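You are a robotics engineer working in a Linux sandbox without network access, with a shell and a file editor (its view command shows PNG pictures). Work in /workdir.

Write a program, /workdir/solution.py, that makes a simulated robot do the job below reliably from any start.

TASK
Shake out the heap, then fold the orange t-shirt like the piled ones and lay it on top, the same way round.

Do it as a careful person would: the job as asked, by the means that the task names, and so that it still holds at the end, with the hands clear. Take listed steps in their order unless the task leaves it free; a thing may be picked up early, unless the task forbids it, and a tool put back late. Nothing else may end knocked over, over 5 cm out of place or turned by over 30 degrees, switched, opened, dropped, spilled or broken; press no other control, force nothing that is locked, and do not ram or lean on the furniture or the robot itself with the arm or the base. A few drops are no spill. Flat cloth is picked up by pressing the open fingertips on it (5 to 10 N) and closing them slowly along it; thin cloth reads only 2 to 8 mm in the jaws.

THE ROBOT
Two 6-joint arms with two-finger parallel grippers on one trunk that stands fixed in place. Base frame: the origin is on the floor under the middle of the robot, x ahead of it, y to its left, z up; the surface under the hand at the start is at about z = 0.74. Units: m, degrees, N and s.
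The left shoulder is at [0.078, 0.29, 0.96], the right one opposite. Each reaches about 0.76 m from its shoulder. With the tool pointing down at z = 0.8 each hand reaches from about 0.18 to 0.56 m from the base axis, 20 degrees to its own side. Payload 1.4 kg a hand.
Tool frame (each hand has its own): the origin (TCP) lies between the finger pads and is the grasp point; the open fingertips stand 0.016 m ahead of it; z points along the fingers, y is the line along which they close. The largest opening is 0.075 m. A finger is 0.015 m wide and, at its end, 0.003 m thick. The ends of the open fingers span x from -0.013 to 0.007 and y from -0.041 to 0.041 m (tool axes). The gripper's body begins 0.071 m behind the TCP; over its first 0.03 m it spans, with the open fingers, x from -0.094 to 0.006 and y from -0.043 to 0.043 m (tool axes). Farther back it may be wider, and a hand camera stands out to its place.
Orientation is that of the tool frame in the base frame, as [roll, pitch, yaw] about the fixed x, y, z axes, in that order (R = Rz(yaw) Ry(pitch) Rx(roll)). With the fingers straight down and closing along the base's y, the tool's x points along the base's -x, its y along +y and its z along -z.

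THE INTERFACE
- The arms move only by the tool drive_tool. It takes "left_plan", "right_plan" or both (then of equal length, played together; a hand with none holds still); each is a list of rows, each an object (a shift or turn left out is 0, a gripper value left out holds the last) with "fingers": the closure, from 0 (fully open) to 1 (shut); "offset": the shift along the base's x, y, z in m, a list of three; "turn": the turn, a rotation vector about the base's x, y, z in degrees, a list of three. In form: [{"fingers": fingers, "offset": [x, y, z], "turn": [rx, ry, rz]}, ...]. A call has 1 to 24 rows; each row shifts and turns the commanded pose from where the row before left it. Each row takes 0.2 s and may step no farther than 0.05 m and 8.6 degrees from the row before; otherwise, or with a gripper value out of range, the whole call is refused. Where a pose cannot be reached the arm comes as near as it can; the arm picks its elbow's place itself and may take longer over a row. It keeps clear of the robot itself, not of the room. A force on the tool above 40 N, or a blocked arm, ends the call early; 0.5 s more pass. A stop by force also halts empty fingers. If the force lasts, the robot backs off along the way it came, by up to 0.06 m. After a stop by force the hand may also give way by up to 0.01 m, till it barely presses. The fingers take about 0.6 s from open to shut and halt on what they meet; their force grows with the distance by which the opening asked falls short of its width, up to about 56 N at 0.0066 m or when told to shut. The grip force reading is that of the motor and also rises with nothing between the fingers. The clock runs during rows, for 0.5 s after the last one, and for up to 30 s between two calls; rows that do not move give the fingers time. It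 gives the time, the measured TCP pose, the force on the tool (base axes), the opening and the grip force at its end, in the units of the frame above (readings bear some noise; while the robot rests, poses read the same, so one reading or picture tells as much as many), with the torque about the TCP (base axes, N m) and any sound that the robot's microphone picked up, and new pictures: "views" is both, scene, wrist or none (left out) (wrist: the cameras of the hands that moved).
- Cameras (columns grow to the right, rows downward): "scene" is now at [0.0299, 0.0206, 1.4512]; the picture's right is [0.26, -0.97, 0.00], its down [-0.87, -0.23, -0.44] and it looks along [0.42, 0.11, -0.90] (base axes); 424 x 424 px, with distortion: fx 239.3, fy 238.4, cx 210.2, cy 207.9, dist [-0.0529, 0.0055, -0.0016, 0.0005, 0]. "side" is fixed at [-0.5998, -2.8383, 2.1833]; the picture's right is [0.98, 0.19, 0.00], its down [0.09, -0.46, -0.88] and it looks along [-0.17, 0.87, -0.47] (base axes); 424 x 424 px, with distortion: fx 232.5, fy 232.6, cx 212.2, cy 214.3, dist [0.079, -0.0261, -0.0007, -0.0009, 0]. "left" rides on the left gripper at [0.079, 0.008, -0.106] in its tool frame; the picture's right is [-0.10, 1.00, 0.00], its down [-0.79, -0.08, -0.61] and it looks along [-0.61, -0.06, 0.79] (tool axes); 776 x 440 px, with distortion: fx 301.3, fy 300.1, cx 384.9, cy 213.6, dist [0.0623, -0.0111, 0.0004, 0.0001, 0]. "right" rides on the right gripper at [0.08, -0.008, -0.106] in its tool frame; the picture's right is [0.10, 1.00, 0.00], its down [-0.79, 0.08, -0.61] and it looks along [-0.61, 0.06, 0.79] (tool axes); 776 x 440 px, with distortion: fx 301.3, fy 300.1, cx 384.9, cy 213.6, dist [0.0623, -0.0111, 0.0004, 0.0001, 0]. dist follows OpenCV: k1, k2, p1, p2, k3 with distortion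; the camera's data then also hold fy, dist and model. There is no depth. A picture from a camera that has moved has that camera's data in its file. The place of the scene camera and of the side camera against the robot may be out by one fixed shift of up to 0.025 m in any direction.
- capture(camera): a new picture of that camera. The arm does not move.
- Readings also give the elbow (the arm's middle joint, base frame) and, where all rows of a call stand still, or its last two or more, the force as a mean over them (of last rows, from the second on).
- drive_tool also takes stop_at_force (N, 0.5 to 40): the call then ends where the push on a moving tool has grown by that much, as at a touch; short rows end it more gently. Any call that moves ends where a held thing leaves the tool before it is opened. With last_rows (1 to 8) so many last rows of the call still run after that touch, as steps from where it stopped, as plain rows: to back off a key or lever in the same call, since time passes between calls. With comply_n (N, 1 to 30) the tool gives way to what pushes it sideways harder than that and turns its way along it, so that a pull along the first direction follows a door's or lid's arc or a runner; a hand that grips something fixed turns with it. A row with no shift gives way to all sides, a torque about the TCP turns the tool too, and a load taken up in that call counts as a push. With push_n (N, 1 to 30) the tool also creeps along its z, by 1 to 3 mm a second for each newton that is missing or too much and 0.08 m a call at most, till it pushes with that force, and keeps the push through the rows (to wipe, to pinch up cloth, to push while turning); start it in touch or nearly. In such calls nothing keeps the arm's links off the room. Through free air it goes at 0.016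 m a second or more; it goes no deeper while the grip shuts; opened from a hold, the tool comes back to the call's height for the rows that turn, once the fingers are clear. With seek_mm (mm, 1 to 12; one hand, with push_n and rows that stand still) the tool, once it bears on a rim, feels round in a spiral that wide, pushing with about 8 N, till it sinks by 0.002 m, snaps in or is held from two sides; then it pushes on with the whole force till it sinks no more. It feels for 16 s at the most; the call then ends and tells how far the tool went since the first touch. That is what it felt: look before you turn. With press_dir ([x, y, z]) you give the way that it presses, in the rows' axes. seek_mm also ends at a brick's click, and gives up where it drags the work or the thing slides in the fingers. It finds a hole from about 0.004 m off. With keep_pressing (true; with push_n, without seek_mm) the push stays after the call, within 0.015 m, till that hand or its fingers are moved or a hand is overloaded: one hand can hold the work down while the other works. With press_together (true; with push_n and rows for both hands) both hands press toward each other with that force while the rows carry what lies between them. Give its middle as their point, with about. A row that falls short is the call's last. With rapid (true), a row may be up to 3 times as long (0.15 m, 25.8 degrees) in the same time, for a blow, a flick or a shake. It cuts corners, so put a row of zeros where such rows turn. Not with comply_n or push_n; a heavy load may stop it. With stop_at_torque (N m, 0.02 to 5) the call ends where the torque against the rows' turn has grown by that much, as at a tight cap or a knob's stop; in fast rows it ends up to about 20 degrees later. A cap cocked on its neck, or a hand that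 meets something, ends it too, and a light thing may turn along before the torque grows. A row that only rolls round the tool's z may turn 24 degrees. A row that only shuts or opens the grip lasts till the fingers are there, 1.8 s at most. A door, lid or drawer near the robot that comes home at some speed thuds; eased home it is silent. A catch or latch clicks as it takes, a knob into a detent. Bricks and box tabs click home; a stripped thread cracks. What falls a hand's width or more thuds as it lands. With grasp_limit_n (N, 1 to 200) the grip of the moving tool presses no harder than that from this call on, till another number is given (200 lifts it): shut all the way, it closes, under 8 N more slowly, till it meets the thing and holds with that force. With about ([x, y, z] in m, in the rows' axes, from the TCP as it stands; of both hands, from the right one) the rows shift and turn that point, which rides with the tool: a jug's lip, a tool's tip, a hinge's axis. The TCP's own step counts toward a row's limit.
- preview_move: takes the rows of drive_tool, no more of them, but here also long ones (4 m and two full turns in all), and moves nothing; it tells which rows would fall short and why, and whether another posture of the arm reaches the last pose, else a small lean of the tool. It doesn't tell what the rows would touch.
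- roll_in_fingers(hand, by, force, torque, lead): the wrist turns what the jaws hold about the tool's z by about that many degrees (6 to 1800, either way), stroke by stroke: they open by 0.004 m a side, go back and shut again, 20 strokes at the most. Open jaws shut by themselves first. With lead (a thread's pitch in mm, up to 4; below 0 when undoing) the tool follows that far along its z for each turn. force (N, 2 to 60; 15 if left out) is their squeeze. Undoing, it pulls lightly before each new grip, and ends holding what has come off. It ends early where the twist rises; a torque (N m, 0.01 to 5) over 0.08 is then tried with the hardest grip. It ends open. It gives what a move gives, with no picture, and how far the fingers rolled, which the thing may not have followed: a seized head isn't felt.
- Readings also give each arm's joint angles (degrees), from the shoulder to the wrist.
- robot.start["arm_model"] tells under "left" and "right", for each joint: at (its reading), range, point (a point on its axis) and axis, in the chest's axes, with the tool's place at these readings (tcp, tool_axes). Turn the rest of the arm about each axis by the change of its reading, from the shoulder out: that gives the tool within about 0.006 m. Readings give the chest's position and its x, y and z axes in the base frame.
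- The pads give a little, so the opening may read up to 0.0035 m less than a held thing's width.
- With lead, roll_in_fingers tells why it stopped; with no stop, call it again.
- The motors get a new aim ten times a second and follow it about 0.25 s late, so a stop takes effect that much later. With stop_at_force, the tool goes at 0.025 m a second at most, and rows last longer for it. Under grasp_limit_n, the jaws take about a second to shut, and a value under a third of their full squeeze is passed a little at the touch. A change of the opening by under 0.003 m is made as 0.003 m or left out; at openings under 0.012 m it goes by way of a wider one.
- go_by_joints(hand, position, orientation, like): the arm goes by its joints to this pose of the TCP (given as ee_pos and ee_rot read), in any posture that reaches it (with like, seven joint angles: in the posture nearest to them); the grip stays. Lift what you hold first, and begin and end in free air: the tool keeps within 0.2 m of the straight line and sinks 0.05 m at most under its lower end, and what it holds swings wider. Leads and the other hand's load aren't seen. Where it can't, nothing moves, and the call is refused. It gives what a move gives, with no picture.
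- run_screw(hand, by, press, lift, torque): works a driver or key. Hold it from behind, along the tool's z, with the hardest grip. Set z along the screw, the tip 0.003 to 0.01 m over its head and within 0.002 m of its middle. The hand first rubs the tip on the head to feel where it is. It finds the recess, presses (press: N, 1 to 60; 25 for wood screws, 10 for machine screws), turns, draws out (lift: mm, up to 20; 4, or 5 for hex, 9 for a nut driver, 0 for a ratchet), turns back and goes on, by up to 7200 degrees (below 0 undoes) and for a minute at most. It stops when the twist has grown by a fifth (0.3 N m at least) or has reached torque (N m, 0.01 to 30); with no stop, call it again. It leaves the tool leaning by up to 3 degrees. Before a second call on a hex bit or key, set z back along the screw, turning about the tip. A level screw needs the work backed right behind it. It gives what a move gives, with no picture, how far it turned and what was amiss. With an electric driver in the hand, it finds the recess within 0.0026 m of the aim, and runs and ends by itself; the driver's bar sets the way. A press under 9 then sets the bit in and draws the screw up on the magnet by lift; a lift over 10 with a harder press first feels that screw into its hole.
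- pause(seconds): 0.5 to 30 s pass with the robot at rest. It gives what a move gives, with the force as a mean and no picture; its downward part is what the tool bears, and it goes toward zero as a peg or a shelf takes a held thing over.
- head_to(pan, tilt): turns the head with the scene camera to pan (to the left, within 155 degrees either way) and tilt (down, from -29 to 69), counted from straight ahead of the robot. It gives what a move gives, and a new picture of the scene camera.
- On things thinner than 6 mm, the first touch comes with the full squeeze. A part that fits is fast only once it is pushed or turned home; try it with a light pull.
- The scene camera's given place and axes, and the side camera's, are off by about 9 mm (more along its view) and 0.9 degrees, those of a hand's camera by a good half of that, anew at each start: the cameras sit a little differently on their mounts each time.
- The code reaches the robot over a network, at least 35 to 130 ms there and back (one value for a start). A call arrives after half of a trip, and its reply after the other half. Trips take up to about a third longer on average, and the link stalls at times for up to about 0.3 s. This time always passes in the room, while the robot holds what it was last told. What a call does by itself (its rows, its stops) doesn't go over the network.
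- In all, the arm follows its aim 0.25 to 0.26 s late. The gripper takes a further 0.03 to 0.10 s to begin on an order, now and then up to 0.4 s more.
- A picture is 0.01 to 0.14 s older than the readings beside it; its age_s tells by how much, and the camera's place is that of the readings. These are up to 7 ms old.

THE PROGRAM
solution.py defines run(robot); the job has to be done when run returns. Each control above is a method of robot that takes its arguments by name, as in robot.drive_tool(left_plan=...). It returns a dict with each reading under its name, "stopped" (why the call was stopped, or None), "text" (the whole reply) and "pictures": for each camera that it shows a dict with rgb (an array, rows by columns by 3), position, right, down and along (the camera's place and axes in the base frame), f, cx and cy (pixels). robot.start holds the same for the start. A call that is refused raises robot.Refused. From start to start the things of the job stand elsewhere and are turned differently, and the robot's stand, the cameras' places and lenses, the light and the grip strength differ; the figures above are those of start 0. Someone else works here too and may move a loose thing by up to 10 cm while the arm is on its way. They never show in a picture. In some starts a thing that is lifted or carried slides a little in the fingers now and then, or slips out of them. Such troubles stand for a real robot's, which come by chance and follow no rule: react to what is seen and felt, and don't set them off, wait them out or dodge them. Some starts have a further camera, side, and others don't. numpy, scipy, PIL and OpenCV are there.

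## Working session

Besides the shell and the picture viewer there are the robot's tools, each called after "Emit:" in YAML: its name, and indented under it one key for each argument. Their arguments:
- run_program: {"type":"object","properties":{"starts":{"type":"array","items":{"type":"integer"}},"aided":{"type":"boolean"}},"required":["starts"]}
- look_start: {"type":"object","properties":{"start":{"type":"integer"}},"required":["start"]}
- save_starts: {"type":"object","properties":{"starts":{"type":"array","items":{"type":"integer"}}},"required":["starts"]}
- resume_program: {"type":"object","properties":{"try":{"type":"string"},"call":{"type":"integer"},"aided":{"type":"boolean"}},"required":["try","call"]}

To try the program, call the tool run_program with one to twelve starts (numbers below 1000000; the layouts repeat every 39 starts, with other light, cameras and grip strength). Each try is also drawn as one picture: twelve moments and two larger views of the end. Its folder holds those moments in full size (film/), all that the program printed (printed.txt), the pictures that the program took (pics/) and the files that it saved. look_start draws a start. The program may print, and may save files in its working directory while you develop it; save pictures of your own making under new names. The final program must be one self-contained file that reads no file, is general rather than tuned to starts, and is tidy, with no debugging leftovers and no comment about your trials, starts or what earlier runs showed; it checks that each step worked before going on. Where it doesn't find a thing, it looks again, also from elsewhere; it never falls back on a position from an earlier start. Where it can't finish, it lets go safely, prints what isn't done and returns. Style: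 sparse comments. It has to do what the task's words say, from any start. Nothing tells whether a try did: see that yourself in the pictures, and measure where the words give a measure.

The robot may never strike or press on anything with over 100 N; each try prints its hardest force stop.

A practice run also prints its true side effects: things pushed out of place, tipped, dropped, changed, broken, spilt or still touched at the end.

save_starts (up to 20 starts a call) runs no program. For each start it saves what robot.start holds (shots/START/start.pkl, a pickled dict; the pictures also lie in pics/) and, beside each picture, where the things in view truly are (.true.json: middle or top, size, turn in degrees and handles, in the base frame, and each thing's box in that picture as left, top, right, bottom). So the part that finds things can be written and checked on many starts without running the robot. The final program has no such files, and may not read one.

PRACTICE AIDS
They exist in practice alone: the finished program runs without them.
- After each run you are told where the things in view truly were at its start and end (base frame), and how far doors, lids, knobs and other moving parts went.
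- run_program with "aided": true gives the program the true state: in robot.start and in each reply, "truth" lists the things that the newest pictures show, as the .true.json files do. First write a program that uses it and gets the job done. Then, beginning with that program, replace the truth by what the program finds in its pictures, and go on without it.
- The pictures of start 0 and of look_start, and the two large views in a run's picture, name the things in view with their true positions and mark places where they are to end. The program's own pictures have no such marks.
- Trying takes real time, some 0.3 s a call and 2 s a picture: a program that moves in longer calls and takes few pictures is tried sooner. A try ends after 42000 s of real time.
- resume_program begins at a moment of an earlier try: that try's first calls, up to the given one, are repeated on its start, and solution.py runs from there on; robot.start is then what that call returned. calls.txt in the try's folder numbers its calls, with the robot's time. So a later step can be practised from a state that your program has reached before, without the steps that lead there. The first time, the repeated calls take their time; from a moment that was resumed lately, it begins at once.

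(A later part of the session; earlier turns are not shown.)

```bash
cd /workdir/dev; cat p4_job.py; cat dbg.py; cat v.py
```

```text
# ---------------------------------------------------------------- the job

FLOOR = TABLE + .002
GAZES = ((-8, 62), (-22, 58), (8, 58))
TRAY_HALF_WIDTH = .115
PINCH, INSET = .04, .01
SCOOP = .05
P = dict({'in': .027}, outer=1.5, hem_grip=.018, off=.035, tips=.086, arch=.08, taut=.006, tilt=60, depth=.038, roll=45, fold=.08, fold_hem=.072, short=.035, hem=.028, hem_pitch=15,
         fold_grip=.025, wide=.056, behind=.01, pitch0=-15, pull=.004, gather=.8, rest=.018, over=.13, swing=25, sink=.025, last=.028, preload=2, steady=.2,
         inset=.009, inside=.011, toe=65, flip_tilt=10, star=.42, end=-.01, comb=.035, back=-.02, dip=.015, dip2=.08, flag=20, yaw=55, lead=.012)


def crease_of(back, side):
    """The line along which a side is folded, from the shoulder toward the hem."""
    return back.moved(-.08, side * P['fold'], side * np.degrees((P['fold_hem'] - P['fold']) / .28))


def flanking(frame, z, half, tilt, pitch=0):
    """Hands tilted in from the two sides, one finger over the other."""
    both = turn([0, 0, frame.angle]) @ turn([0, -pitch, 0])
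    return {hand: (frame(0, SIDE[hand] * half, z), both @ facing(0, 0, -SIDE[hand] * tilt)) for hand in HANDS}


def rolled(frame, z, half, tilt, roll, pitch=0):
    """Flanking hands that have turned an end up and over toward the robot."""
    return {hand: (tip, attitude @ turn([0, 0, SIDE[hand] * roll]))
            for hand, (tip, attitude) in flanking(frame, z, half, tilt, pitch).items()}


def astride(frame, z, half, pitch, lean=32):
    """Hands side by side that close along the first axis."""
    both = turn([0, 0, frame.angle]) @ turn([0, -pitch, 0])
    return {hand: (frame(0, SIDE[hand] * half, z), both @ turn([-SIDE[hand] * lean, 0, 0]) @ facing(-90)) for hand in HANDS}


def arch(start, end, height):
    """Poses on an arch from one to the other."""
    return [{hand: (tip + (end[hand][0] - tip) * (1 - np.cos(np.pi * share)) / 2
                    + UP * height * np.sin(np.pi * share),
                    turn(turn_between(attitude, end[hand][1]) * share) @ attitude)
             for hand, (tip, attitude) in start.items()} for share in np.linspace(0, 1, 7)[1:]]


def reaching(hand, tip, heading):
    """The attitude nearest to that heading in which the hand gets to a place on the table."""
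    way = tip[:2] - vec(.06, .3 * SIDE[hand])
    far = np.linalg.norm(way)
    return facing(np.interp(far, (.55, .7), (heading, np.degrees(np.arctan2(way[1], way[0])))),
                  np.interp(far, (.4, .55, .7), (5, 20, 48)))


class Job:
    def __init__(self, robot):
        self.robot, self.arms = robot, Arms(robot)
        self.gaze, self.camera_shift, self.camera_turn = None, np.zeros(3), np.eye(3)
        self.scene = self.shirt = self.pile = self.cameras = None
        self.bias, self.misses, self.angle, self.rise = dict.fromkeys(HANDS, np.zeros(3)), 0, 0, 0

    def view(self, reading):
        view = View(reading['pictures']['scene'])
        view.position, view.axes = view.position + self.camera_shift, view.axes @ self.camera_turn
        return view

    def see(self, scene):
        self.scene, self.shirt, self.pile = scene, Shirt(scene, self.rise), find_pile(scene)
        return self.pile is not None and self.shirt.area > .005

    def look(self):
        self.arms.park()
        for gaze in GAZES:
            reading = (self.robot.capture(camera='scene') if gaze == self.gaze
                       else self.robot.head_to(pan=gaze[0], tilt=gaze[1]))
            self.gaze = gaze
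            if self.see(self.view(reading)):
                return
        raise Failed('the shirt and the pile are not both in sight')

    def calibrate(self):
        """Sets the head's camera right by what the hands' cameras see from close by."""
        arms, scene, shirt = self.arms, self.scene, self.shirt.spread()
        arms.travel(arrange({'left': (shirt(-.02, 0, .79), facing(shirt.angle, -10)),
                             'right': (self.pile(0, 0, .83), facing(self.pile.angle, -10))}),
                    rest=1, views='wrist')
        self.cameras = {hand: HandCamera(*arms.sight(hand)) for hand in HANDS}
        views = [(self.cameras[hand].view(*arms.sight(hand)), arms.pose(hand)[0], vec(.004, .004, .004, 3, 3, 3))
                 for hand in HANDS]
        shift = offset_between(scene.cover(ORANGE, TABLE + .005), views[0][0].cover(ORANGE, TABLE + .005))
        rough = scene.moved(np.r_[shift, 0, 0, 0], scene.position)
        self.see(rough)
        cameras, _ = adjust([(rough, rough.position, vec(.02, .02, .02, .7, .7, .7))] + views,
                            [(ORANGE, FLAT_EDGES, self.shirt.spread()), (TEAL, PILE_EDGES, self.pile)],
                            (.025, .02, .012, .008, .006))
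        self.camera_shift = cameras[0].position - scene.position
        self.camera_turn = scene.axes.T @ cameras[0].axes
        self.see(cameras[0])
        arms.go(arrange(shifted(arms.aim, UP * .07)))

    def aims(self, wish):
        return arrange(shifted(wish, self.bias), pile=self.pile)

    def carry(self, *wishes, **options):
        self.arms.carry(*map(self.aims, wishes), **options)

    def roll(self, *wishes, **options):
        ways = [self.arms.aim]
        for wish in wishes:
            ways.append(arrange(shifted(wish, self.bias), pile=self.pile, before=ways[-1]))
        self.arms.carry(*ways[1:], **options)

    def standing(self, hand):
        """Where the pressing fingertips truly are, going by the cloth's edges in the hand's picture."""
        picture, tip, attitude, opening = self.arms.sight(hand)
        view = self.cameras[hand].view(picture, tip, attitude, opening)
        true, agreement = self.shirt.align(view, jaws({hand: (tip, attitude)}, -opening)[hand][0])
        rotation = true.axes @ view.axes.T
        seen = true.position + rotation @ (tip - view.position)
        if agreement < .8 or np.linalg.norm(seen - tip) > .032:
            return vec(*(tip - self.bias[hand])[:2], seen[2]), attitude, agreement
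        return seen, rotation @ attitude, agreement

    def set_down(self, poses, opening, force, dips=None):
        """Presses the open fingertips on the table at these places, and returns the poses that it took.

        The jaws are brought to these slopes (degrees along the tool's y) if any are given.
        """
        arms, places = self.arms, {hand: tip for hand, (tip, _) in poses.items()}
        clear = UP * (.025 + 1.5 * self.rise)
        arms.travel(arrange(shifted(parted(poses, .025), UP * .11), pile=self.pile))
        ways, self.bias = [shifted(poses, clear + UP * .005)], dict.fromkeys(HANDS, np.zeros(3))
        for tries_left in (2, 1, 0):
            arms.go(*ways, openings=[opening])
            arms.press(poses, force, views='wrist')
            better, right = {}, True
            for hand, pose in poses.items():
                aim, attitude = sunk(hand, pose, arms.pose(hand)[0][2] - .001)
                tip, true, agreement = self.standing(hand)
                self.bias[hand] = arms.pose(hand)[0] - tip
                miss = (places[hand] - tip)[:2]
                slope = np.cross(UP, true[:, 1]) * (np.degrees(true[2, 1]) - dips[hand] if dips else 0)
                right &= np.linalg.norm(miss) < .005 and np.linalg.norm(slope) < 2
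                better[hand] = aim + vec(*miss, 0), turn(slope) @ attitude
            if right or not tries_left:
                return poses
            poses, ways = better, [shifted(arms.aim, clear), shifted(better, clear - UP * .007)]

    def take(self, wish):
        """Pinches up the shirt at its edge with both hands, and returns their poses."""
        poses = arrange(wish, shifted(wish, UP * .04), level=True, pile=self.pile)
        middle, dip = GRID[self.shirt.mask].mean(0), P['outer'] + self.misses
        dips = {hand: dip * np.sign((middle - tip)[:2] @ attitude[:2, 1]) for hand, (tip, attitude) in poses.items()}
        self.set_down({hand: (tip, attitude @ turn([dips[hand] * attitude[2, 2], 0, 0]))
                       for hand, (tip, attitude) in poses.items()}, PINCH, 6 + self.misses, dips)
        self.arms.pinch(PINCH)
        if not self.arms.hold(.0009):
            raise Missed('the fingers got no hold of the shirt')
        return poses

    def straddle(self, wish, opening, *others):
        """Sets the lower fingertips of tilted jaws on the table at the wished places; the others are reached too."""
        fitted = arrange(jaws(wish, opening), jaws(shifted(wish, UP * .04), opening), *others, pile=self.pile)
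        return self.set_down(jaws({hand: (wish[hand][0], fitted[hand][1]) for hand in HANDS}, opening), opening, 3)

    def slide(self, starts, ends):
        """Presses the fingertips on the cloth at the starts, and slides it to the ends."""
        arms = self.arms
        first, last = (arrange({hand: (tip + UP * .003, reaching(hand, tip, 0)) for hand, tip in tips.items()},
                               pile=self.pile) for tips in (starts, ends))
        arms.travel(arrange(shifted(first, UP * .1), pile=self.pile))
        arms.go(shifted(first, UP * .03), openings=[.015])
        arms.press(first, 3)
        arms.go({hand: pressing(hand, vec(*tip[:2], arms.pose(hand)[0][2]), attitude, 3)
                 for hand, (tip, attitude) in last.items()}, speed=.025, stop_at_force=25)
        arms.go(*(shifted({hand: arms.pose(hand) for hand in HANDS}, UP * rise) for rise in (.015, .1)), speed=.1)

    def rim(self):
        """How far to the left the pile's tray goes where the shirt is folded."""
        return max(self.pile(x - self.pile.x, TRAY_HALF_WIDTH)[1] for x in (.36, .46))

    def berth(self):
        """Where the star of the open shirt can lie clear of the tray."""
        return Frame(P['star'], max(self.rim() + .235, .095), 5)

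    def shake(self, wish):
        high = self.aims(wish)
        low = shifted(high, -UP * .045)
        self.arms.play([high, low] * 3 + [low] * 2, rapid=True)

    def draw_out(self, shirt):
        """Draws the shirt by its shoulders to where the hands have room at its hem."""
        goal = Frame(.51, (shirt.y + self.berth().y) / 2, shirt.angle / 3)
        self.slide(*({hand: frame(.06, SIDE[hand] * .1, FLOOR) for hand in HANDS} for frame in (shirt, goal)))

    def shake_out(self):
        """Lifts the shirt by its hem corners, shakes it and lays it face down, the collar toward the robot."""
        shirt = self.shirt.spread()
        if min(shirt(HEM, across)[0] for across in (-.125, .125)) < (.25 if self.misses else .27):
            self.draw_out(shirt)
            self.look()
            shirt = self.shirt.spread()
        inset, toe = P['inset'], P['toe']
        half = HALF_WIDTH - P['inside']
        grip, place, length = shirt.moved(HEM + inset), self.berth().moved(-COLLAR), COLLAR - HEM - inset

        def holding(frame, height, pitch, share=1, tilt=P['flip_tilt'], taut=P['taut']):
            swing = toe + share * (180 - 2 * toe)
            both = turn([0, 0, frame.angle]) @ turn([0, -pitch, 0])
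            headings = {'left': min(swing, 115), 'right': 180 - swing}
            return {hand: (frame(0, SIDE[hand] * (half + taut), FLOOR + height),
                           both @ turn([-SIDE[hand] * tilt, 0, 0]) @ facing(headings[hand])) for hand in HANDS}

        held = self.take(holding(grip, 0, 0, 0, 0, 0))
        self.carry(shifted(held, UP * .05 + shirt.axes[0] * .01), holding(grip.moved(.06), .15, 10, .3),
                   holding(grip.moved(.1), .26, 30, .6), holding(place.moved(.08), length + .05, 45, .8), speed=.2)
        self.shake(holding(place.moved(.08), length + .08, 45, .8))
        self.carry(holding(place.moved(P['back'] - .01), length + .025, 45, .8), speed=.12)
        end = place.moved(length + P['end'])
        self.carry(*[holding(place.moved(along), height, pitch) for along, height, pitch in (
            (P['back'], length - P['dip'], 45), (.05, length - P['dip2'], 35), (length - .16, .15, 15), (length - .07, .07, 5))],
            holding(end, .014, 5), speed=.15)
        self.arms.play([self.arms.aim] * 2, openings=[.03])
        combed = shifted(self.arms.aim, {hand: end.axes[0] * P['comb'] + end.axes[1] * SIDE[hand] * .035 for hand in HANDS})
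        self.arms.go(arrange(combed), arrange(shifted(parted(combed, .01), UP * .03)),
                     arrange(shifted(parted(combed, .02), UP * .1)), speed=.1)

    def smooth(self):
        """Strokes both sleeves outward if one is tucked in."""
        back = self.shirt.face_down()
        if min(abs(self.shirt.cuff(back, side)[1]) for side in (-1, 1)) > .2:
            return
        self.slide({hand: back(*self.shirt.cuff(back, SIDE[hand]) + (.003, -SIDE[hand] * .022), FLOOR) for hand in HANDS},
                   {hand: back(-.045, SIDE[hand] * .205, FLOOR) for hand in HANDS})

    def bare_view(self):
        """The head's latest view, without the arms."""
        view = self.view(self.arms.reading)
        for hand in HANDS:
            view.hide(Posture(hand, *self.arms.pose(hand)).balls)
        return view

    def overhang(self, back, side, goal):
        """How far the crease lies outside its place, at the hem (left hand) and at the shoulder (right hand)."""
        view = self.bare_view()
        crease, excess = crease_of(self.shirt.follow(view, back, side, goal), side), {}
        for hand, stretch in (('left', (.19, .27)), ('right', (-.02, .04))):
            points = np.array([crease(along, 0, TABLE + .012) for along in np.linspace(*stretch, 15)])
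            found, offsets = view.ends(ORANGE, points, points * 0 + side * crease.axes[1], .04)
            excess[hand] = np.median(offsets[found]) if found.sum() > 3 else np.nan
        return excess

    def fold_right(self):
        back, rim = self.shirt.face_down(), self.rim()
        self.fold_side(back, -1, max(back.y - max(rim + .15, np.clip(rim + .19, .055, .07)), 0))

    def fold_left(self):
        back = self.shirt.half_folded(self.angle)
        self.fold_side(back, 1, max(self.rim() + .19 - back(-.08, 0)[1], 0))
        self.rise = .005

    def fold_side(self, back, side, shift):
        """Draws the shirt outward by shift at a hem corner and a sleeve, and lays that side over the back."""
        hem = self.shirt.reach(back, side * .11, 1) - .02
        widest = .2 if side < 0 else np.clip(.26 - back(-.06, 0)[1], .15, .2)
        spots = {'left': vec(hem, self.shirt.edge(back, hem, side) - side * INSET),
                 'right': self.shirt.shoulder(back, side, widest, INSET)}
        headings = {'left': back.angle, 'right': back.angle + (55 if side > 0 else -45)}
        held = self.take({hand: (back(*spot, FLOOR), reaching(hand, back(*spot), headings[hand]))
                          for hand, spot in spots.items()})
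        goal = back.moved(0, side * shift)
        crease = crease_of(goal, side)
        places = {hand: crease.local(goal(*spot))[:2] * vec(1, side) for hand, spot in spots.items()}
        lengths = {hand: radius - P['short'] for hand, (_, radius) in places.items()}
        laid = {'left': turn(crease.axes[0] * side * P['roll']) @ held['left'][1],
                'right': turn(-goal.axes[1] * P['flag']) @ facing(goal.angle - side * P['yaw'])}
        rise = np.interp(goal(*spots['right'])[1] - self.rim(), (-.04, -.01), (.06, 0)) + (.04 if side * shift > .01 else 0)

        def holding(out, up, share):
            poses = {}
            for hand, (along, radius) in places.items():
                radius = np.interp(out, (-1, 1), (lengths[hand], radius))
                height = .02 + max(up * radius, rise * (out > -.1) * (hand == 'right'))
                poses[hand] = (crease(along, side * out * radius, FLOOR + height),
                               turn(turn_between(held[hand][1], laid[hand]) * share) @ held[hand][1])
            return poses

        self.carry(shifted(held, UP * .012), holding(1, 0, 0), holding(.6, .35, .15), holding(0, .65, .55),
                   holding(-.5, .4, .9), holding(-1, 0, 1), speed=.1, views='scene')
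        for _ in range(3):
            excess = {hand: np.nan_to_num(value) for hand, value in self.overhang(back, side, goal).items()}
            if max(excess.values()) < .004:
                break
            for hand in HANDS:
                lengths[hand] = min(lengths[hand] + np.clip(1.8 * excess[hand], -.008, .04), .135)
            self.carry(holding(-1, 0, 1), speed=.05, views='scene')
        self.arms.let_go()
        self.angle = goal.angle

    def fold_hem(self):
        """Clasps the hem from both sides and carries it over on to the shoulders."""
        strip, length, _ = self.shirt.box(self.angle)
        along, depth = min(self.shirt.reach(strip, across, 1) for across in (-.045, .045)) - P['hem_grip'], P['depth']
        right, left = (self.shirt.edge(strip, along - .005, side) for side in (-1, 1))
        grip, half = strip.moved(along, (left + right) / 2), (left - right) / 2 + .012
        wish = flanking(grip, FLOOR, half, P['tilt'])
        poses = self.straddle(wish, SCOOP, jaws(shifted(parted(wish, -depth), UP * .005), .02))
        self.arms.scoop(poses, SCOOP, depth)
        if not self.arms.hold(.002):
            raise Missed('the fingers got no hold of the hem')
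        half += .004 - depth
        start = self.aims(flanking(grip, FLOOR + .02, half, P['tilt']))
        laid = self.aims(rolled(strip.moved(-length + P['hem']), FLOOR + .04, half, 50, 112, P['hem_pitch']))
        self.arms.carry(start, *map(arrange, arch(start, laid, P['arch'])), speed=.12)
        self.arms.unclasp(-strip.axes[0] * P['off'] + UP * .004)
        self.angle, self.rise = strip.angle, .013

    def landing(self):
        """Where the collar end of the shirt that is being laid on the pile lies, as the frame of a piled one."""
        frame, region = self.pile, drawn(FOLDED * 1.6, self.pile.moved(.02))
        shirt = Shirt(self.view(self.arms.reading), PILE_TOP - TABLE + .007, region)
        for _ in range(2):
            sides = [[shirt.edge(frame, along, side) for side in (-1, 1)] for along in (.025, .04, .055)]
            frame = frame.moved(0, np.median(np.mean(sides, 1)))
            right, left = (max(shirt.reach(frame, side * across, 1) for across in (.03, .04, .05)) for side in (-1, 1))
            frame = frame.moved((left + right) / 2 - P['tips'])
        return frame.moved(angle=np.degrees((right - left) / .09))

    def stack(self):
        """Lifts the folded shirt by its fold, and lays it on the pile front up, the collar first."""
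        packet, length, _ = self.shirt.box(self.angle)
        opening = P['wide']
        right, left = (self.shirt.edge(packet, length - .03, side) for side in (-1, 1))
        grip, half = packet.moved(0, (left + right) / 2), max((left - right) / 2 - P['in'], .045)
        right, left = (self.shirt.reach(grip, side * half, 1) for side in (-1, 1))
        grip = grip.moved((left + right) / 2, 0, np.degrees((right - left) / 2 / half)).moved(P['behind'])
        self.arms.gather(self.straddle(astride(grip, FLOOR, half, P['pitch0']), opening), opening, -grip.axes[0])
        if not self.arms.hold(.0052 - .001 * self.misses):
            raise Missed('the fingers got no hold of the fold')
        grip, half, hang = grip.moved(-opening * .8), half + P['pull'], 2 * length - P['fold_grip']
        high = PILE_TOP + hang + .03
        self.roll(*(astride(grip.moved(-back), z, half, pitch) for back, z, pitch in (
            (0, FLOOR + .025, -10), (.015, FLOOR + .08, -10), (.06, FLOOR + .15, 0), (.06, high, 10))), speed=.12)

        def drape(place):
            end, down = place.moved(P['fold_grip'] - length), hang - P['sink']
            over = P['over']
            while over > .07 and np.linalg.norm((end(0, half) + self.pile.axes[0] * over)[:2] - (.06, .3)) > .78:
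                over -= .005
            return [astride(Frame(*(end(0, 0) + self.pile.axes[0] * along)[:2], end.angle), z, half, pitch)
                    for along, z, pitch in ((over, high, 35), (over, PILE_TOP + down, 35),
                                            (P['over'] * .55, PILE_TOP + down * .62, 45),
                                            (.015, PILE_TOP + .045, 50), (0, PILE_TOP + P['last'], 50))]

        place = self.pile.moved(P['rest'])
        over = Frame(*np.mean([tip for tip, _ in drape(place)[0].values()], 0)[:2], place.angle)
        self.roll(*(astride(grip.moved(-.06).toward(over, share), high, half, 10 + 25 * share)
                    for share in (.25, .5, .75, 1)), speed=.15)
        self.roll(*drape(place)[1:], speed=.08, views='scene')
        for _ in range(3):
            lies, before = self.landing(), place
            along, across, _ = self.pile.local(lies(0, 0))
            angle = np.clip(lies.angle - self.pile.angle, -10, 10)
            if max(abs(along), abs(across), abs(angle) / 800) < .007:
                break
            place = Frame(*(place(0, 0) + self.pile(0, 0) - lies(0, 0))[:2], place.angle - angle)
            if abs(across) < .009 and along - abs(angle) / 1000 > -.004:
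                self.roll(drape(place)[-1], speed=.04, views='scene')
            else:
                self.roll(*drape(before)[-2::-1], *drape(place), speed=.08, views='scene')
        self.arms.let_go()

    def attempt(self, step):
        """Looks and takes the step; after a missed grip it lets go and starts the step anew."""
        for self.misses in range(4):
            self.look()
            try:
                return step()
            except Missed as miss:
                reason = str(miss)
                self.arms.go({hand: (self.arms.pose(hand)[0] + UP * .008, self.arms.aim[hand][1]) for hand in HANDS}, speed=.05)
                self.arms.let_go()
        raise Failed(reason)

    def do(self):
        self.look()
        self.calibrate()
        for step in (self.shake_out, self.smooth, self.fold_right, self.fold_left, self.fold_hem, self.stack):
            self.attempt(step)
        self.arms.park()


def run(robot):
    Job(robot).do()


# ================================================================ development only
import os, time, traceback, pickle
START = int(os.getcwd().split('start')[-1].split('_')[0]) if 'start' in os.getcwd() else 0
LOG = open('log.txt', 'w')
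def log(*a): print(*a, file=LOG, flush=True)
def truth_frames(T):
    o = [t for t in T if 'orange' in t['name']]; p = [t for t in T if 'teal' in t['name']]
    return (o[0] if o else None), (Frame(*p[0]['centre'][:2], p[0]['yaw'] + 90) if p else None)
def fs(f): return 'None' if f is None else '(%.3f %.3f %.1f)' % (f.x, f.y, f.angle)
class Spy:
    def __init__(s, robot): s.robot = robot; s.start = robot.start; s.Refused = robot.Refused; s.t0 = time.time(); s.job = None; s.n = 0; s.T = robot.start.get('truth')
    def __getattr__(s, name):
        def call(**k):
            fr = [f.name for f in traceback.extract_stack()[:-1] if f.name not in ('<module>', 'run', 'run0', 'play', 'go', '<listcomp>', 'see', 'attempt')]
            fr = fr[fr.index('do') + 1:] if 'do' in fr else fr[-3:]
            tag = '>'.join(fr)
            if name == 'drive_tool' and 'views' not in k:
                for key, v in SPY_VIEWS.items():
                    if tag.startswith(key[0]) and key[1] in tag: k['views'] = v
            r = getattr(s.robot, name)(**k); s.n += 1
            line = '%03d %-28s t=%.0f/%.0f' % (s.n, tag, r.get('time', 0), time.time() - s.t0)
            if name == 'drive_tool':
                for h in HANDS:
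                    if h + '_plan' in k:
                        R = Rotation.from_euler('xyz', r[h + '_ee_rot'], degrees=True).as_matrix(); p = np.array(r[h + '_ee_pos']) + TIP * R[:, 2]
                        line += ' | %s %s e%s F%s g%.4f' % (h[0], p.round(3), ((p - s.job.arms.aim[h][0]) * 1e3).round().astype(int), np.round(r.get(h + '_mean force', r[h + '_force'])).astype(int), r[h + '_finger_gap'])
            log(line)
            if r.get('stopped') or 'short by' in r.get('text', ''):
                t = [l for l in r['text'].split('\n') if 'short by' in l or 'stopped in' in l]; log('   !!', t); print('!!', s.n, tag, str(t)[2:32])
            if r.get('truth') and r.get('pictures'):
                s.T = r['truth']; o, p = truth_frames(s.T)
                if o: log('      T', 'c',  o['centre'], 'top', o['top_z'], 'open', o['lies_open'], 'neck', o['neck'], 'own', o['own_corners'], 'pile', fs(p), 'corners', o['corners'])
            return r
        return call
SPY_VIEWS = {('stack', 'roll'): 'both', ('fold_hem', 'carry'): 'both'}
see0 = Job.see
def see(self, scene):
    ok = see0(self, scene); pickle.dump(scene, open('see%03d.pkl' % self.robot.n, 'wb'), protocol=4) if 0 else np.savez_compressed('see%03d.npz' % self.robot.n, rgb=(scene.rgb - 3).round().clip(0, 255).astype(np.uint8), position=scene.position, axes=scene.axes, focal=scene.focal, centre=scene.centre, lens=scene.lens); sh = self.shirt; sp = sh.spread(); hv = None
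    msg = 'see: pile %s area %.4f' % (fs(self.pile), sh.area)
    if sp: msg += ' spread %s ov %.3f hem %s' % (fs(sp), overlap(sh.mask, drawn(SHIRT, sp)), [round(float(sh.reach(sp, a, -1)), 3) for a in (.1, 0, -.1)])
    if sh.area < .07: bx = sh.box(8); msg += ' box %s %.3f x %.3f' % (fs(bx[0]), 2 * bx[1], 2 * bx[2])
    if hv: msg += ' halved %s fold %.3f slope %.2f hemtips %s' % (fs(hv[0]), hv[1], hv[2], [round(float(sh.reach(hv[0], a, 1)), 3) for a in (.125, -.125)])
    if self.robot.T:
        o, p = truth_frames(self.robot.T); f = sp or (hv and hv[0])
        if p and self.pile: msg += ' | pile err %s %.1f' % ((p.local(self.pile(0, 0))[:2] * 1e3).round(), self.pile.angle - p.angle)
        if o and f: msg += ' neck %s open %.2f top %.3f hem %s' % ((f.local(np.array(o['neck']))[:2] * 1e3).round(), o['lies_open'], o['top_z'], (f.local(np.array(o['own_corners'][:2]))[:, :2] * 1e3).round().tolist())
    log('   ', msg)
    return ok
Job.see = see
init0 = Job.__init__
def init(self, robot): init0(self, robot); robot.job = self
Job.__init__ = init
run0 = run
def closeup(spy):
    job = spy.job; p = job.pile
    if spy.T: p = truth_frames(spy.T)[1] or p
    job.arms.travel(arrange({'right': (p(-.03, 0, .92), facing(p.angle, -5))}), views='wrist', openings=[.075])
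    job.arms.travel(arrange({'right': (p(-.03, -.1, .89), facing(80, 20))}), views='wrist')
    job.arms.park(views='scene')
    pickle.dump((job.camera_shift, job.camera_turn), open('cam.pkl', 'wb'))
    o, p = truth_frames(spy.T or [])
    if o and p: print('END c', (p.local(np.array(o['centre']))[:2] * 1e3).round(), 'top', o['top_z'], 'neck', (p.local(np.array(o['neck']))[:2] * 1e3).round())
def run(robot):
    spy = Spy(robot)
    if 'VARIANTS' in globals(): P.update(VARIANTS[START // 39 % len(VARIANTS)])
    try: run0(spy)
    except Failed as e: print('FAILED', e); return
    closeup(spy)
stand0 = Job.standing
def standing(self, hand):
    t0 = time.process_time(); out = stand0(self, hand); tip, att = self.arms.pose(hand)
    log('       stand', hand, 'off', ((out[0] - tip) * 1e3).round(), 'rot(tool)', (att.T @ turn_between(att, out[1])).round(1), 'slope %.1f' % np.degrees(out[1][2, 1]), 'agree %.2f' % out[2], 'at', out[0][:2].round(3), 'cpu %.1f' % (time.process_time() - t0))
    return out
Job.standing = standing
align0 = Shirt.align
NA = [0]
def align(self, view, tip):
    out = align0(self, view, tip); im = np.ascontiguousarray(np.nan_to_num(view.rgb, nan=60).clip(0, 255).astype(np.uint8)[:, :, ::-1])
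    for x, y in out[0].project(self.rim()[0]).clip(-9, 999): cv2.circle(im, (int(x), int(y)), 1, (255, 0, 0), -1)
    NA[0] += 1; cv2.imwrite('al%02d.jpg' % NA[0], im[:350]); return out
Shirt.align = align
down0 = Job.set_down
def set_down(self, wish, *a):
    log('       wish', {h: wish[h][0][:2].round(3).tolist() for h in wish}); return down0(self, wish, *a)
Job.set_down = set_down
cal0 = Job.calibrate
def calibrate(self):
    cal0(self); pickle.dump((self.camera_shift, self.camera_turn, {h: c.shift for h, c in self.cameras.items()}, self.gaze), open('state.pkl', 'wb'))
Job.calibrate = calibrate
def restore(self, run):
    self.camera_shift, self.camera_turn, shifts, self.gaze = pickle.load(open('/workdir/runs/%s_start%d/state.pkl' % (run, START), 'rb'))
    self.cameras = {h: HandCamera.__new__(HandCamera) for h in HANDS}
    for h in HANDS: self.cameras[h].shift = shifts[h]
over0 = Job.overhang
def overhang(self, back, side, goal):
    e = over0(self, back, side, goal); v = self.bare_view(); f = self.shirt.follow(v, back, side, goal)
    log('       overhang', side, {h: round(float(x) * 1e3, 1) for h, x in e.items()}, 'body', (goal.local(f(0, 0))[:2] * 1e3).round(), round(f.angle - goal.angle, 1))
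    A, B = np.meshgrid(np.arange(.27, -.19, -.002), np.arange(.24, -.24, -.002), indexing='ij')
    im = np.ascontiguousarray(np.nan_to_num(v.sample(f.world(np.dstack([A, B, A * 0 + .75])))).clip(0, 255).astype(np.uint8)[:, :, ::-1])
    for y in (0, -.08, .08): cv2.line(im, (int((.24 - y) / .002), 0), (int((.24 - y) / .002), 230), (255, 255, 0), 1)
    cv2.imwrite('ov%03d.jpg' % self.robot.n, im); return e
Job.overhang = overhang
land0 = Job.landing
def landing(self):
    f = land0(self); log('       landing', (self.pile.local(f(0, 0))[:2] * 1e3).round(), round(f.angle - self.pile.angle, 1)); return f
Job.landing = landing
miss0 = Missed.__init__
def minit(self, *a): miss0(self, *a); log('   MISSED', *a); print('missed:', *a)
Missed.__init__ = minit
VARIANTS = [dict(), dict(fold=.08, fold_hem=.064, depth=.042)]
```

```bash
cd /workdir; ls runs | tail -15; ls runs/048_start53; cat dev/ga.py dev/ld.py dev/wv.py; cat runs/048_start53/log.txt | cut -c1-220 | tail -60
```

```text
047_start5
047_start51
047_start8
048_start10
048_start2
048_start39
048_start4
048_start40
048_start47
048_start50
048_start52
048_start53
048_start6
048_start7
048_start9
al01.jpg
al02.jpg
al03.jpg
al04.jpg
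al05.jpg
al06.jpg
al07.jpg
al08.jpg
al09.jpg
al10.jpg
al11.jpg
al12.jpg
al13.jpg
al14.jpg
al15.jpg
al16.jpg
al17.jpg
al18.jpg
al19.jpg
al20.jpg
al21.jpg
al22.jpg
al23.jpg
al24.jpg
al25.jpg
al26.jpg
calls.txt
cam.pkl
film
film.png
log.txt
ov036.jpg
ov049.jpg
pics
printed.txt
see002.npz
see003.npz
see006.npz
see020.npz
see027.npz
see040.npz
see053.npz
see071.npz
solution.py
state.pkl
# ga.py dirs : one row a run: after flip, folds, packet, end (pile frame)
import sys,glob,re,pickle,os
sys.path.insert(0,'/workdir/dev'); from sv import *
import vis
rows=[]
for d in sys.argv[1:]:
    L=[l for l in open(d+'/log.txt') if re.match(r'\d\d\d ',l)]
    fs=sorted(glob.glob(d+'/see*.npz')); ns=[int(f[-7:-4]) for f in fs]+[999]
    def pts(l): return [np.array(m.split(),float) for m in re.findall(r'\| [lr] \[([^\]]*)\]',l)]
    ims=[]
    def after(key,k=-1):
        c=[int(l[:3]) for i,l in enumerate(L) if key in l and (i+1==len(L) or key not in L[i+1])]
        if not c or k>=len(c): return None
        i=[i for i,n in enumerate(ns[:-1]) if n>c[k]]
        return i[0] if i else None
    for i,yr in ((after('smooth') or after('shake_out'),(-.12,.36)),(after('fold_right'),(-.08,.32)),(after('fold_left'),(-.06,.22)),(after('fold_hem'),(-.07,.23))):
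        s=.002; xr=(.25,.71)
        if i is None: ims.append(ims[0][:,:int(round((yr[1]-yr[0])/s))]*0 if ims else np.zeros((230,240,3),np.uint8)); continue
        im=rect(load(fs[i]),Frame(0,0,0),.746,xr,yr,s)[:230,:int(round((yr[1]-yr[0])/s))].copy()
        nxt=[l for l in L if ns[i]<int(l[:3])<ns[i+1]]; prv=[l for l in L if (ns[i-1] if i else 0)<int(l[:3])<ns[i]]
        g=[l for l in nxt if re.search(r'>(pinch|scoop|gather) ',l)]; r=[l for l in prv if '>carry' in l]
        for ls,c in ((g,(0,255,255)),(r,(255,0,255))):
            for p in (pts(ls[-1]) if ls else []): cv2.drawMarker(im,(int((yr[1]-p[1])/s),int((xr[1]-p[0])/s)),c,0,7,1)
        ims.append(im)
    im=np.zeros((230,230,3),np.uint8); cu=im.copy()
    if os.path.exists(d+'/cam.pkl'):
        sh,tw=pickle.load(open(d+'/cam.pkl','rb')); v=View(vis.load(sorted(glob.glob(d+'/pics/*_scene.png'))[-1])); v.position=v.position+sh; v.axes=v.axes@tw
        fr=Frame(*map(float,re.findall(r'pile \(([^)]*)\)',''.join(l for l in open(d+'/log.txt') if ' T c' in l))[-1].split()))
        s=.28/230; im=rect(v,fr,.82,(-.14,.14),(-.14,.14),s)[:230,:230].copy()
        for e,c in ((0,(0,255,255)),(.025,(255,0,255))):
            cv2.rectangle(im,(int((.14-.0815-e)/s),int((.14-.089-e)/s)),(int((.14+.0815+e)/s),int((.14+.089+e)/s)),c,1)
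        cu=cv2.resize(cv2.imread(sorted(glob.glob(d+'/pics/*_right.png'))[-2])[0:290,243:533][::-1,::-1,::-1],(230,230),interpolation=cv2.INTER_AREA)
    r=np.ascontiguousarray(np.hstack(ims+[im,cu])); cv2.putText(r,d.split('start')[-1],(2,12),0,.45,(255,255,0),1); rows.append(r)
cv2.imwrite('/workdir/m.png',np.vstack(rows)[:,:,::-1])
# ld.py idx dirs : scene pictures (from the end) in the pile's frame
import sys,glob,re,pickle,os
sys.path.insert(0,'/workdir/dev'); from sv import *
import vis
ims=[]
for d in sys.argv[2:]:
  if not os.path.exists(d+'/cam.pkl'): continue
  for i in eval(sys.argv[1]+','):
    sh,tw=pickle.load(open(d+'/cam.pkl','rb')); v=View(vis.load(sorted(glob.glob(d+'/pics/*_scene.png'))[i])); v.position=v.position+sh; v.axes=v.axes@tw
    fr=Frame(*map(float,re.findall(r'see: pile \(([^)]*)\)',open(d+'/log.txt').read())[-1].split()))
    s=.3/200; im=rect(v,fr,.825,(-.15,.15),(-.15,.15),s)[:200,:200].copy()
    cv2.rectangle(im,(int((.15-.0815)/s),int((.15-.089)/s)),(int((.15+.0815)/s),int((.15+.089)/s)),(0,255,255),1)
    cv2.putText(im,d.split('start')[-1],(2,12),0,.45,(255,255,0),1); ims.append(im)
sheet(ims,6)
# wv.py run starts : wrist views at the hem release, hanging, and landed
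import sys,glob,cv2,numpy as np,os,re
rows=[]
for n in sys.argv[2:]:
    d='runs/%s_start%s'%(sys.argv[1],n)
    both=[f[:-10] for f in sorted(glob.glob(d+'/pics/*_scene.png')) if os.path.exists(f.replace('scene','left')) and '/000_' not in f]
    ims=[cv2.imread(b+'_%s.png'%h)[0:330,190:590] for b in both[:2] for h in ('left','right')]
    r=np.hstack(ims); cv2.putText(r,n,(2,24),0,.9,(0,255,255),2); rows.append(cv2.resize(r,None,fx=.72,fy=.72,interpolation=cv2.INTER_AREA))
cv2.imwrite('m.png',np.vstack(rows))
       stand right off [-4. -5. -9.] rot(tool) [ 0.8 -0.2  1.7] slope 49.2 agree 1.00 at [ 0.62  -0.002] cpu 0.1
059 fold_hem>straddle>set_down>set_down t=157/1201 | l [0.631 0.121 0.781] e[-3 -1 -9] F[ 0  0 -1] g0.0498 | r [0.62  0.002 0.776] e[ -7  -3 -21] F[ 1  1 -3] g0.0502
060 fold_hem>straddle>set_down>set_down>press t=160/1204 | l [0.636 0.121 0.766] e[ 7 -4 22] F[4 0 3] g0.0496 | r [0.626 0.003 0.773] e[ 7  3 25] F[6 0 3] g0.0500
      T c [0.457, 0.053, 0.749] top 0.783 open 0.49 neck [0.303, 0.053, 0.742] own [[0.616, 0.061, 0.769], [0.632, 0.044, 0.749], [0.381, 0.06, 0.753], [0.407, 0.056, 0.78]] pile None corners [[0.306, 0.121, 0.747], [0.3
       stand left off [-17.  -6.  -3.] rot(tool) [-2.4 -0.5 -2.4] slope -48.4 agree 0.82 at [0.619 0.115] cpu 0.1
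       stand right off [-4. -5. -9.] rot(tool) [ 0.7 -0.3  1.6] slope 49.6 agree 1.00 at [ 0.623 -0.001] cpu 0.1
061 fold_hem>scoop               t=161/1205 | l [0.635 0.12  0.767] e[ 5 -4 15] F[6 1 1] g0.0496 | r [0.626 0.004 0.774] e[ 4  1 17] F[ 0 -1  2] g0.0502
062 fold_hem>scoop               t=163/1212 | l [0.639 0.112 0.768] e[11 35 14] F[-1  0  1] g0.0498 | r [0.64  0.021 0.777] e[ 15 -28  22] F[ 2  0 -1] g0.0502
   !! ["stopped in row 8 (right hand): the force on the tool changed by as much as was asked; the commanded pose now lies on the row's line, as far along as the tool got"]
063 fold_hem>scoop               t=164/1214 | l [0.64  0.115 0.768] e[ 1 -1 -3] F[ 4 -1 -1] g0.0498
064 fold_hem>scoop               t=166/1239 | l [0.64  0.095 0.768] e[12 18 13] F[8 4 3] g0.0498 | r [0.637 0.037 0.776] e[ 12 -12  21] F[-6 -5  5] g0.0502
065 fold_hem>scoop               t=169/1273 | l [0.63  0.085 0.747] e[ 3 -2  9] F[-6  1  2] g0.0028 | r [0.628 0.04  0.756] e[ 5  1 18] F[0 0 2] g0.0028
066 fold_hem>carry               t=174/1357 | l [0.338 0.077 0.788] e[ 3 -1  2] F[2 0 3] g0.0022 | r [0.325 0.012 0.792] e[-2  2  1] F[0 0 0] g0.0028
      T c [0.394, 0.05, 0.758] top 0.798 open 0.27 neck [0.302, 0.053, 0.742] own [[0.339, 0.077, 0.759], [0.318, -0.001, 0.766], [0.379, 0.06, 0.751], [0.397, 0.051, 0.779]] pile (0.372 -0.405 26.0) corners [[0.305, 0.1
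067 fold_hem>unclasp             t=175/1378 | l [0.338 0.078 0.787] e[ 2 -1  1] F[0 0 2] g0.0322 | r [0.325 0.011 0.792] e[-2  2  1] F[0 0 2] g0.0318
068 fold_hem>unclasp             t=177/1392 | l [0.299 0.078 0.784] e[-2  2 -5] F[ 0  0 -2] g0.0322 | r [0.287 0.004 0.787] e[-5 -3 -8] F[ 0 -1 -4] g0.0318
069 fold_hem>unclasp             t=179/1394 | l [0.303 0.128 0.88 ] e[-3  2 -5] F[-1 -1 -2] g0.0322 | r [ 0.282 -0.045  0.892] e[-4 -2 -7] F[ 1  3 -2] g0.0318
070 look>park>travel             t=184/1398 | l [0.252 0.519 0.959] e[ 2 -1 -1] F[-2 -4 -3] g0.0322 | r [ 0.198 -0.58   0.979] e[-2  0 -1] F[0 0 0] g0.0318
071 look                         t=0/1398
      T c [0.398, 0.052, 0.755] top 0.784 open 0.29 neck [0.302, 0.053, 0.742] own [[0.341, 0.078, 0.759], [0.321, -0.01, 0.756], [0.38, 0.06, 0.751], [0.402, 0.057, 0.775]] pile (0.372 -0.405 26.0) corners [[0.305, 0.12
    see: pile (0.374 -0.410 25.5) area 0.0291 box (0.382 0.047 3.1) 0.188 x 0.162 | pile err [-0. -5.] -0.5
       wish {'left': [0.457, 0.099], 'right': [0.458, -0.002]}
072 stack>straddle>set_down>set_down>travel t=188/1402 | l [0.456 0.126 0.86 ] e[0 2 1] F[-6  1 -1] g0.0322 | r [ 0.454 -0.03   0.866] e[-4 -3  2] F[2 1 1] g0.0318
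073 stack>straddle>set_down>set_down t=189/1402 | l [0.461 0.1   0.802] e[4 1 3] F[-1  1  1] g0.0562 | r [ 0.454 -0.004  0.806] e[-4 -2  3] F[-3  0  0] g0.0558
074 stack>straddle>set_down>set_down>press t=192/1442 | l [0.461 0.1   0.752] e[ 7 -4 12] F[-2  0  4] g0.0562 | r [ 0.458 -0.002  0.755] e[ 4  5 18] F[4 1 5] g0.0556
      T c [0.398, 0.053, 0.754] top 0.783 open 0.29 neck [0.302, 0.053, 0.742] own [[0.34, 0.078, 0.76], [0.322, -0.01, 0.758], [0.379, 0.06, 0.751], [0.402, 0.058, 0.774]] pile (0.372 -0.405 26.0) corners [[0.305, 0.122
       stand left off [-2. -1. -1.] rot(tool) [-3.2  1.9 -3. ] slope -12.8 agree 0.95 at [0.458 0.099] cpu 0.1
       stand right off [ 9. -4.  1.] rot(tool) [8.7 4.8 1.2] slope -29.3 agree 1.00 at [ 0.467 -0.007] cpu 0.1
075 stack>straddle>set_down>set_down t=194/1463 | l [0.452 0.101 0.777] e[ -3   3 -11] F[ 1  0 -2] g0.0562 | r [ 0.447 -0.     0.783] e[-3 -4 -9] F[11  2 -4] g0.0558
076 stack>straddle>set_down>set_down>press t=197/1514 | l [0.459 0.099 0.752] e[ 6 -4 11] F[ 5 -1  4] g0.0562 | r [0.45  0.002 0.756] e[ 4  4 16] F[1 0 5] g0.0556
      T c [0.398, 0.053, 0.754] top 0.782 open 0.29 neck [0.302, 0.053, 0.742] own [[0.341, 0.078, 0.76], [0.322, -0.009, 0.758], [0.379, 0.06, 0.751], [0.403, 0.059, 0.773]] pile (0.372 -0.405 26.0) corners [[0.305, 0.1
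       stand left off [-2. -2. -2.] rot(tool) [-2.7  2.5 -2.8] slope -13.1 agree 0.94 at [0.456 0.097] cpu 0.1
       stand right off [ 9. -6.  1.] rot(tool) [8.9 5.3 1.5] slope -29.2 agree 1.00 at [ 0.459 -0.004] cpu 0.1
077 stack>gather                 t=200/1580 | l [0.447 0.096 0.75 ] e[ 8 -5 11] F[5 0 5] g0.0080 | r [0.439 0.006 0.75 ] e[ 7  3 14] F[4 0 3] g0.0072
078 stack>roll>carry             t=203/1680 | l [0.379 0.103 0.992] e[-2 -2 -6] F[ 1 -1  0] g0.0078 | r [0.366 0.002 0.99 ] e[-5  0 -6] F[-1  1 -2] g0.0072
      T c [0.368, 0.059, 0.936] top 1.015 open 0.1 neck [0.372, 0.071, 0.832] own [[0.354, 0.089, 0.884], [0.338, -0.011, 0.867], [0.376, 0.068, 0.911], [0.349, 0.061, 0.944]] pile (0.372 -0.405 26.0) corners [[0.331, -0
079 stack>roll>carry             t=207/1788 | l [ 0.423 -0.324  0.993] e[-2  2 -5] F[-5 12 -1] g0.0076 | r [ 0.454 -0.417  0.994] e[-7  1 -2] F[-5  7 -1] g0.0072
      T c [0.442, -0.372, 0.937] top 1.017 open 0.11 neck [0.462, -0.379, 0.835] own [[0.413, -0.369, 0.881], [0.468, -0.44, 0.873], [0.44, -0.372, 0.912], [0.412, -0.376, 0.94]] pile (0.372 -0.405 26.0) corners [[0.405,
080 stack>roll>carry             t=212/1911 | l [ 0.316 -0.383  0.843] e[ 8 -1  9] F[ 2 -5 -1] g0.0076 | r [ 0.34  -0.473  0.834] e[-3  1  3] F[-2  4  1] g0.0072
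      T c [0.376, -0.403, 0.823] top 0.858 open 0.27 neck [0.463, -0.362, 0.793] own [[0.407, -0.38, 0.81], [0.443, -0.452, 0.813], [0.4, -0.388, 0.83], [0.365, -0.413, 0.809]] pile (0.372 -0.405 26.0) corners [[0.304, -
       landing [11. -4.] -7.3
081 stack>roll>carry             t=214/1987 | l [ 0.301 -0.394  0.844] e[ 6  1 10] F[0 6 1] g0.0076 | r [ 0.335 -0.475  0.827] e[-6  5 -5] F[ 1 -2 -3] g0.0072
      T c [0.364, -0.408, 0.823] top 0.858 open 0.26 neck [0.446, -0.352, 0.805] own [[0.393, -0.377, 0.817], [0.438, -0.449, 0.813], [0.386, -0.388, 0.829], [0.357, -0.42, 0.81]] pile (0.372 -0.405 26.0) corners [[0.285
       landing [ 5. -0.] 8.0
082 stack>roll>carry             t=216/2057 | l [ 0.292 -0.388  0.838] e[ 0 -4  4] F[ 1 -6 -2] g0.0076 | r [ 0.321 -0.477  0.831] e[-4  0  0] F[-2  4  0] g0.0072
      T c [0.353, -0.411, 0.823] top 0.855 open 0.27 neck [0.441, -0.36, 0.806] own [[0.387, -0.384, 0.818], [0.424, -0.456, 0.814], [0.376, -0.393, 0.83], [0.347, -0.423, 0.809]] pile (0.372 -0.405 26.0) corners [[0.278
       landing [-4. -1.] 6.1
083 stack>roll>carry             t=222/2241 | l [ 0.372 -0.337  0.904] e[-1 -1  1] F[-3  8  0] g0.0074 | r [ 0.393 -0.433  0.9  ] e[-3  0  1] F[0 1 1] g0.0072
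      T c [0.401, -0.377, 0.852] top 0.926 open 0.17 neck [0.46, -0.363, 0.769] own [[0.398, -0.364, 0.806], [0.436, -0.441, 0.81], [0.418, -0.362, 0.827], [0.376, -0.4, 0.841]] pile (0.372 -0.405 26.0) corners [[0.355, 
084 stack>roll>carry             t=224/2314 | l [ 0.302 -0.373  0.845] e[ 4 -1 11] F[0 2 1] g0.0074 | r [ 0.319 -0.468  0.832] e[-2  0  1] F[-1  5  2] g0.0072
      T c [0.359, -0.397, 0.823] top 0.857 open 0.29 neck [0.457, -0.362, 0.804] own [[0.39, -0.363, 0.813], [0.421, -0.449, 0.813], [0.386, -0.374, 0.832], [0.359, -0.409, 0.81]] pile (0.372 -0.405 26.0) corners [[0.29,
085 stack>let_go                 t=230/2415 | l [ 0.3   -0.373  0.844] e[ 3 -1 10] F[0 4 2] g0.0304 | r [ 0.319 -0.469  0.832] e[-2  0  1] F[-1  4  1] g0.0302
086 stack>let_go                 t=232/2443 | l [ 0.273 -0.319  0.911] e[ 1 -1 -9] F[  2 -10  -1] g0.0304 | r [ 0.302 -0.52   0.916] e[-4  1 -8] F[ 2 -5 -1] g0.0302
087 park>travel                  t=237/2447 | l [0.251 0.523 0.957] e[ 1  3 -3] F[1 1 0] g0.0304 | r [ 0.195 -0.581  0.974] e[-5 -1 -6] F[ 3 -4  1] g0.0302
088 _run_code>closeup>travel     t=240/2450 | r [ 0.343 -0.42   0.922] e[-2 -2  2] F[-3  0  0] g0.0748
      T c [0.356, -0.396, 0.818] top 0.841 open 0.32 neck [0.457, -0.359, 0.802] own [[0.391, -0.362, 0.812], [0.424, -0.448, 0.811], [0.387, -0.373, 0.831], [0.36, -0.409, 0.81]] pile (0.372 -0.405 26.0) corners [[0.268
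089 _run_code>closeup>travel     t=242/2452 | r [ 0.384 -0.509  0.89 ] e[-5 -1  0] F[-4  4  0] g0.0748
      T c [0.356, -0.396, 0.818] top 0.841 open 0.32 neck [0.457, -0.359, 0.802] own [[0.391, -0.362, 0.812], [0.424, -0.448, 0.811], [0.387, -0.373, 0.831], [0.36, -0.409, 0.81]] pile (0.372 -0.405 26.0) corners [[0.268
090 closeup>park>travel          t=245/2455 | l [0.251 0.522 0.957] e[ 1  2 -3] F[2 1 0] g0.0304 | r [ 0.198 -0.579  0.974] e[-2  1 -6] F[ 0  1 -2] g0.0748
      T c [0.356, -0.396, 0.818] top 0.841 open 0.32 neck [0.457, -0.359, 0.802] own [[0.391, -0.362, 0.812], [0.424, -0.448, 0.811], [0.387, -0.373, 0.831], [0.36, -0.409, 0.81]] pile (0.372 -0.405 26.0) corners [[0.268
```

```bash
cd /workdir; python3 dev/ga.py runs/048_start{53,47,50,40,4,9}; cp m.png m1.png; python3 dev/ga.py runs/048_start{2,6,7,10,39,52}; grep -m1 " T c" runs/048_start53/log.txt; grep " T c" runs/048_start53/log.txt | tail -1
```

```text
      T c [0.467, 0.064, 0.742] top 0.749 open 1.0 neck [0.627, 0.07, 0.742] own [[0.28, 0.192, 0.742], [0.289, -0.077, 0.744], [0.561, -0.142, 0.743], [0.547, 0.276, 0.743]] pile (0.372 -0.405 26.0) corners [[0.28, 0.192, 0.742], [0.289, -0.077, 0.744], [0.561, -0.142, 0.743], [0.547, 0.276, 0.743]]
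      T c [0.356, -0.396, 0.818] top 0.841 open 0.32 neck [0.457, -0.359, 0.802] own [[0.391, -0.362, 0.812], [0.424, -0.448, 0.811], [0.387, -0.373, 0.831], [0.36, -0.409, 0.81]] pile (0.372 -0.405 26.0) corners [[0.268, -0.346, 0.826], [0.307, -0.487, 0.824], [0.47, -0.445, 0.811], [0.452, -0.31, 0.802]]
```

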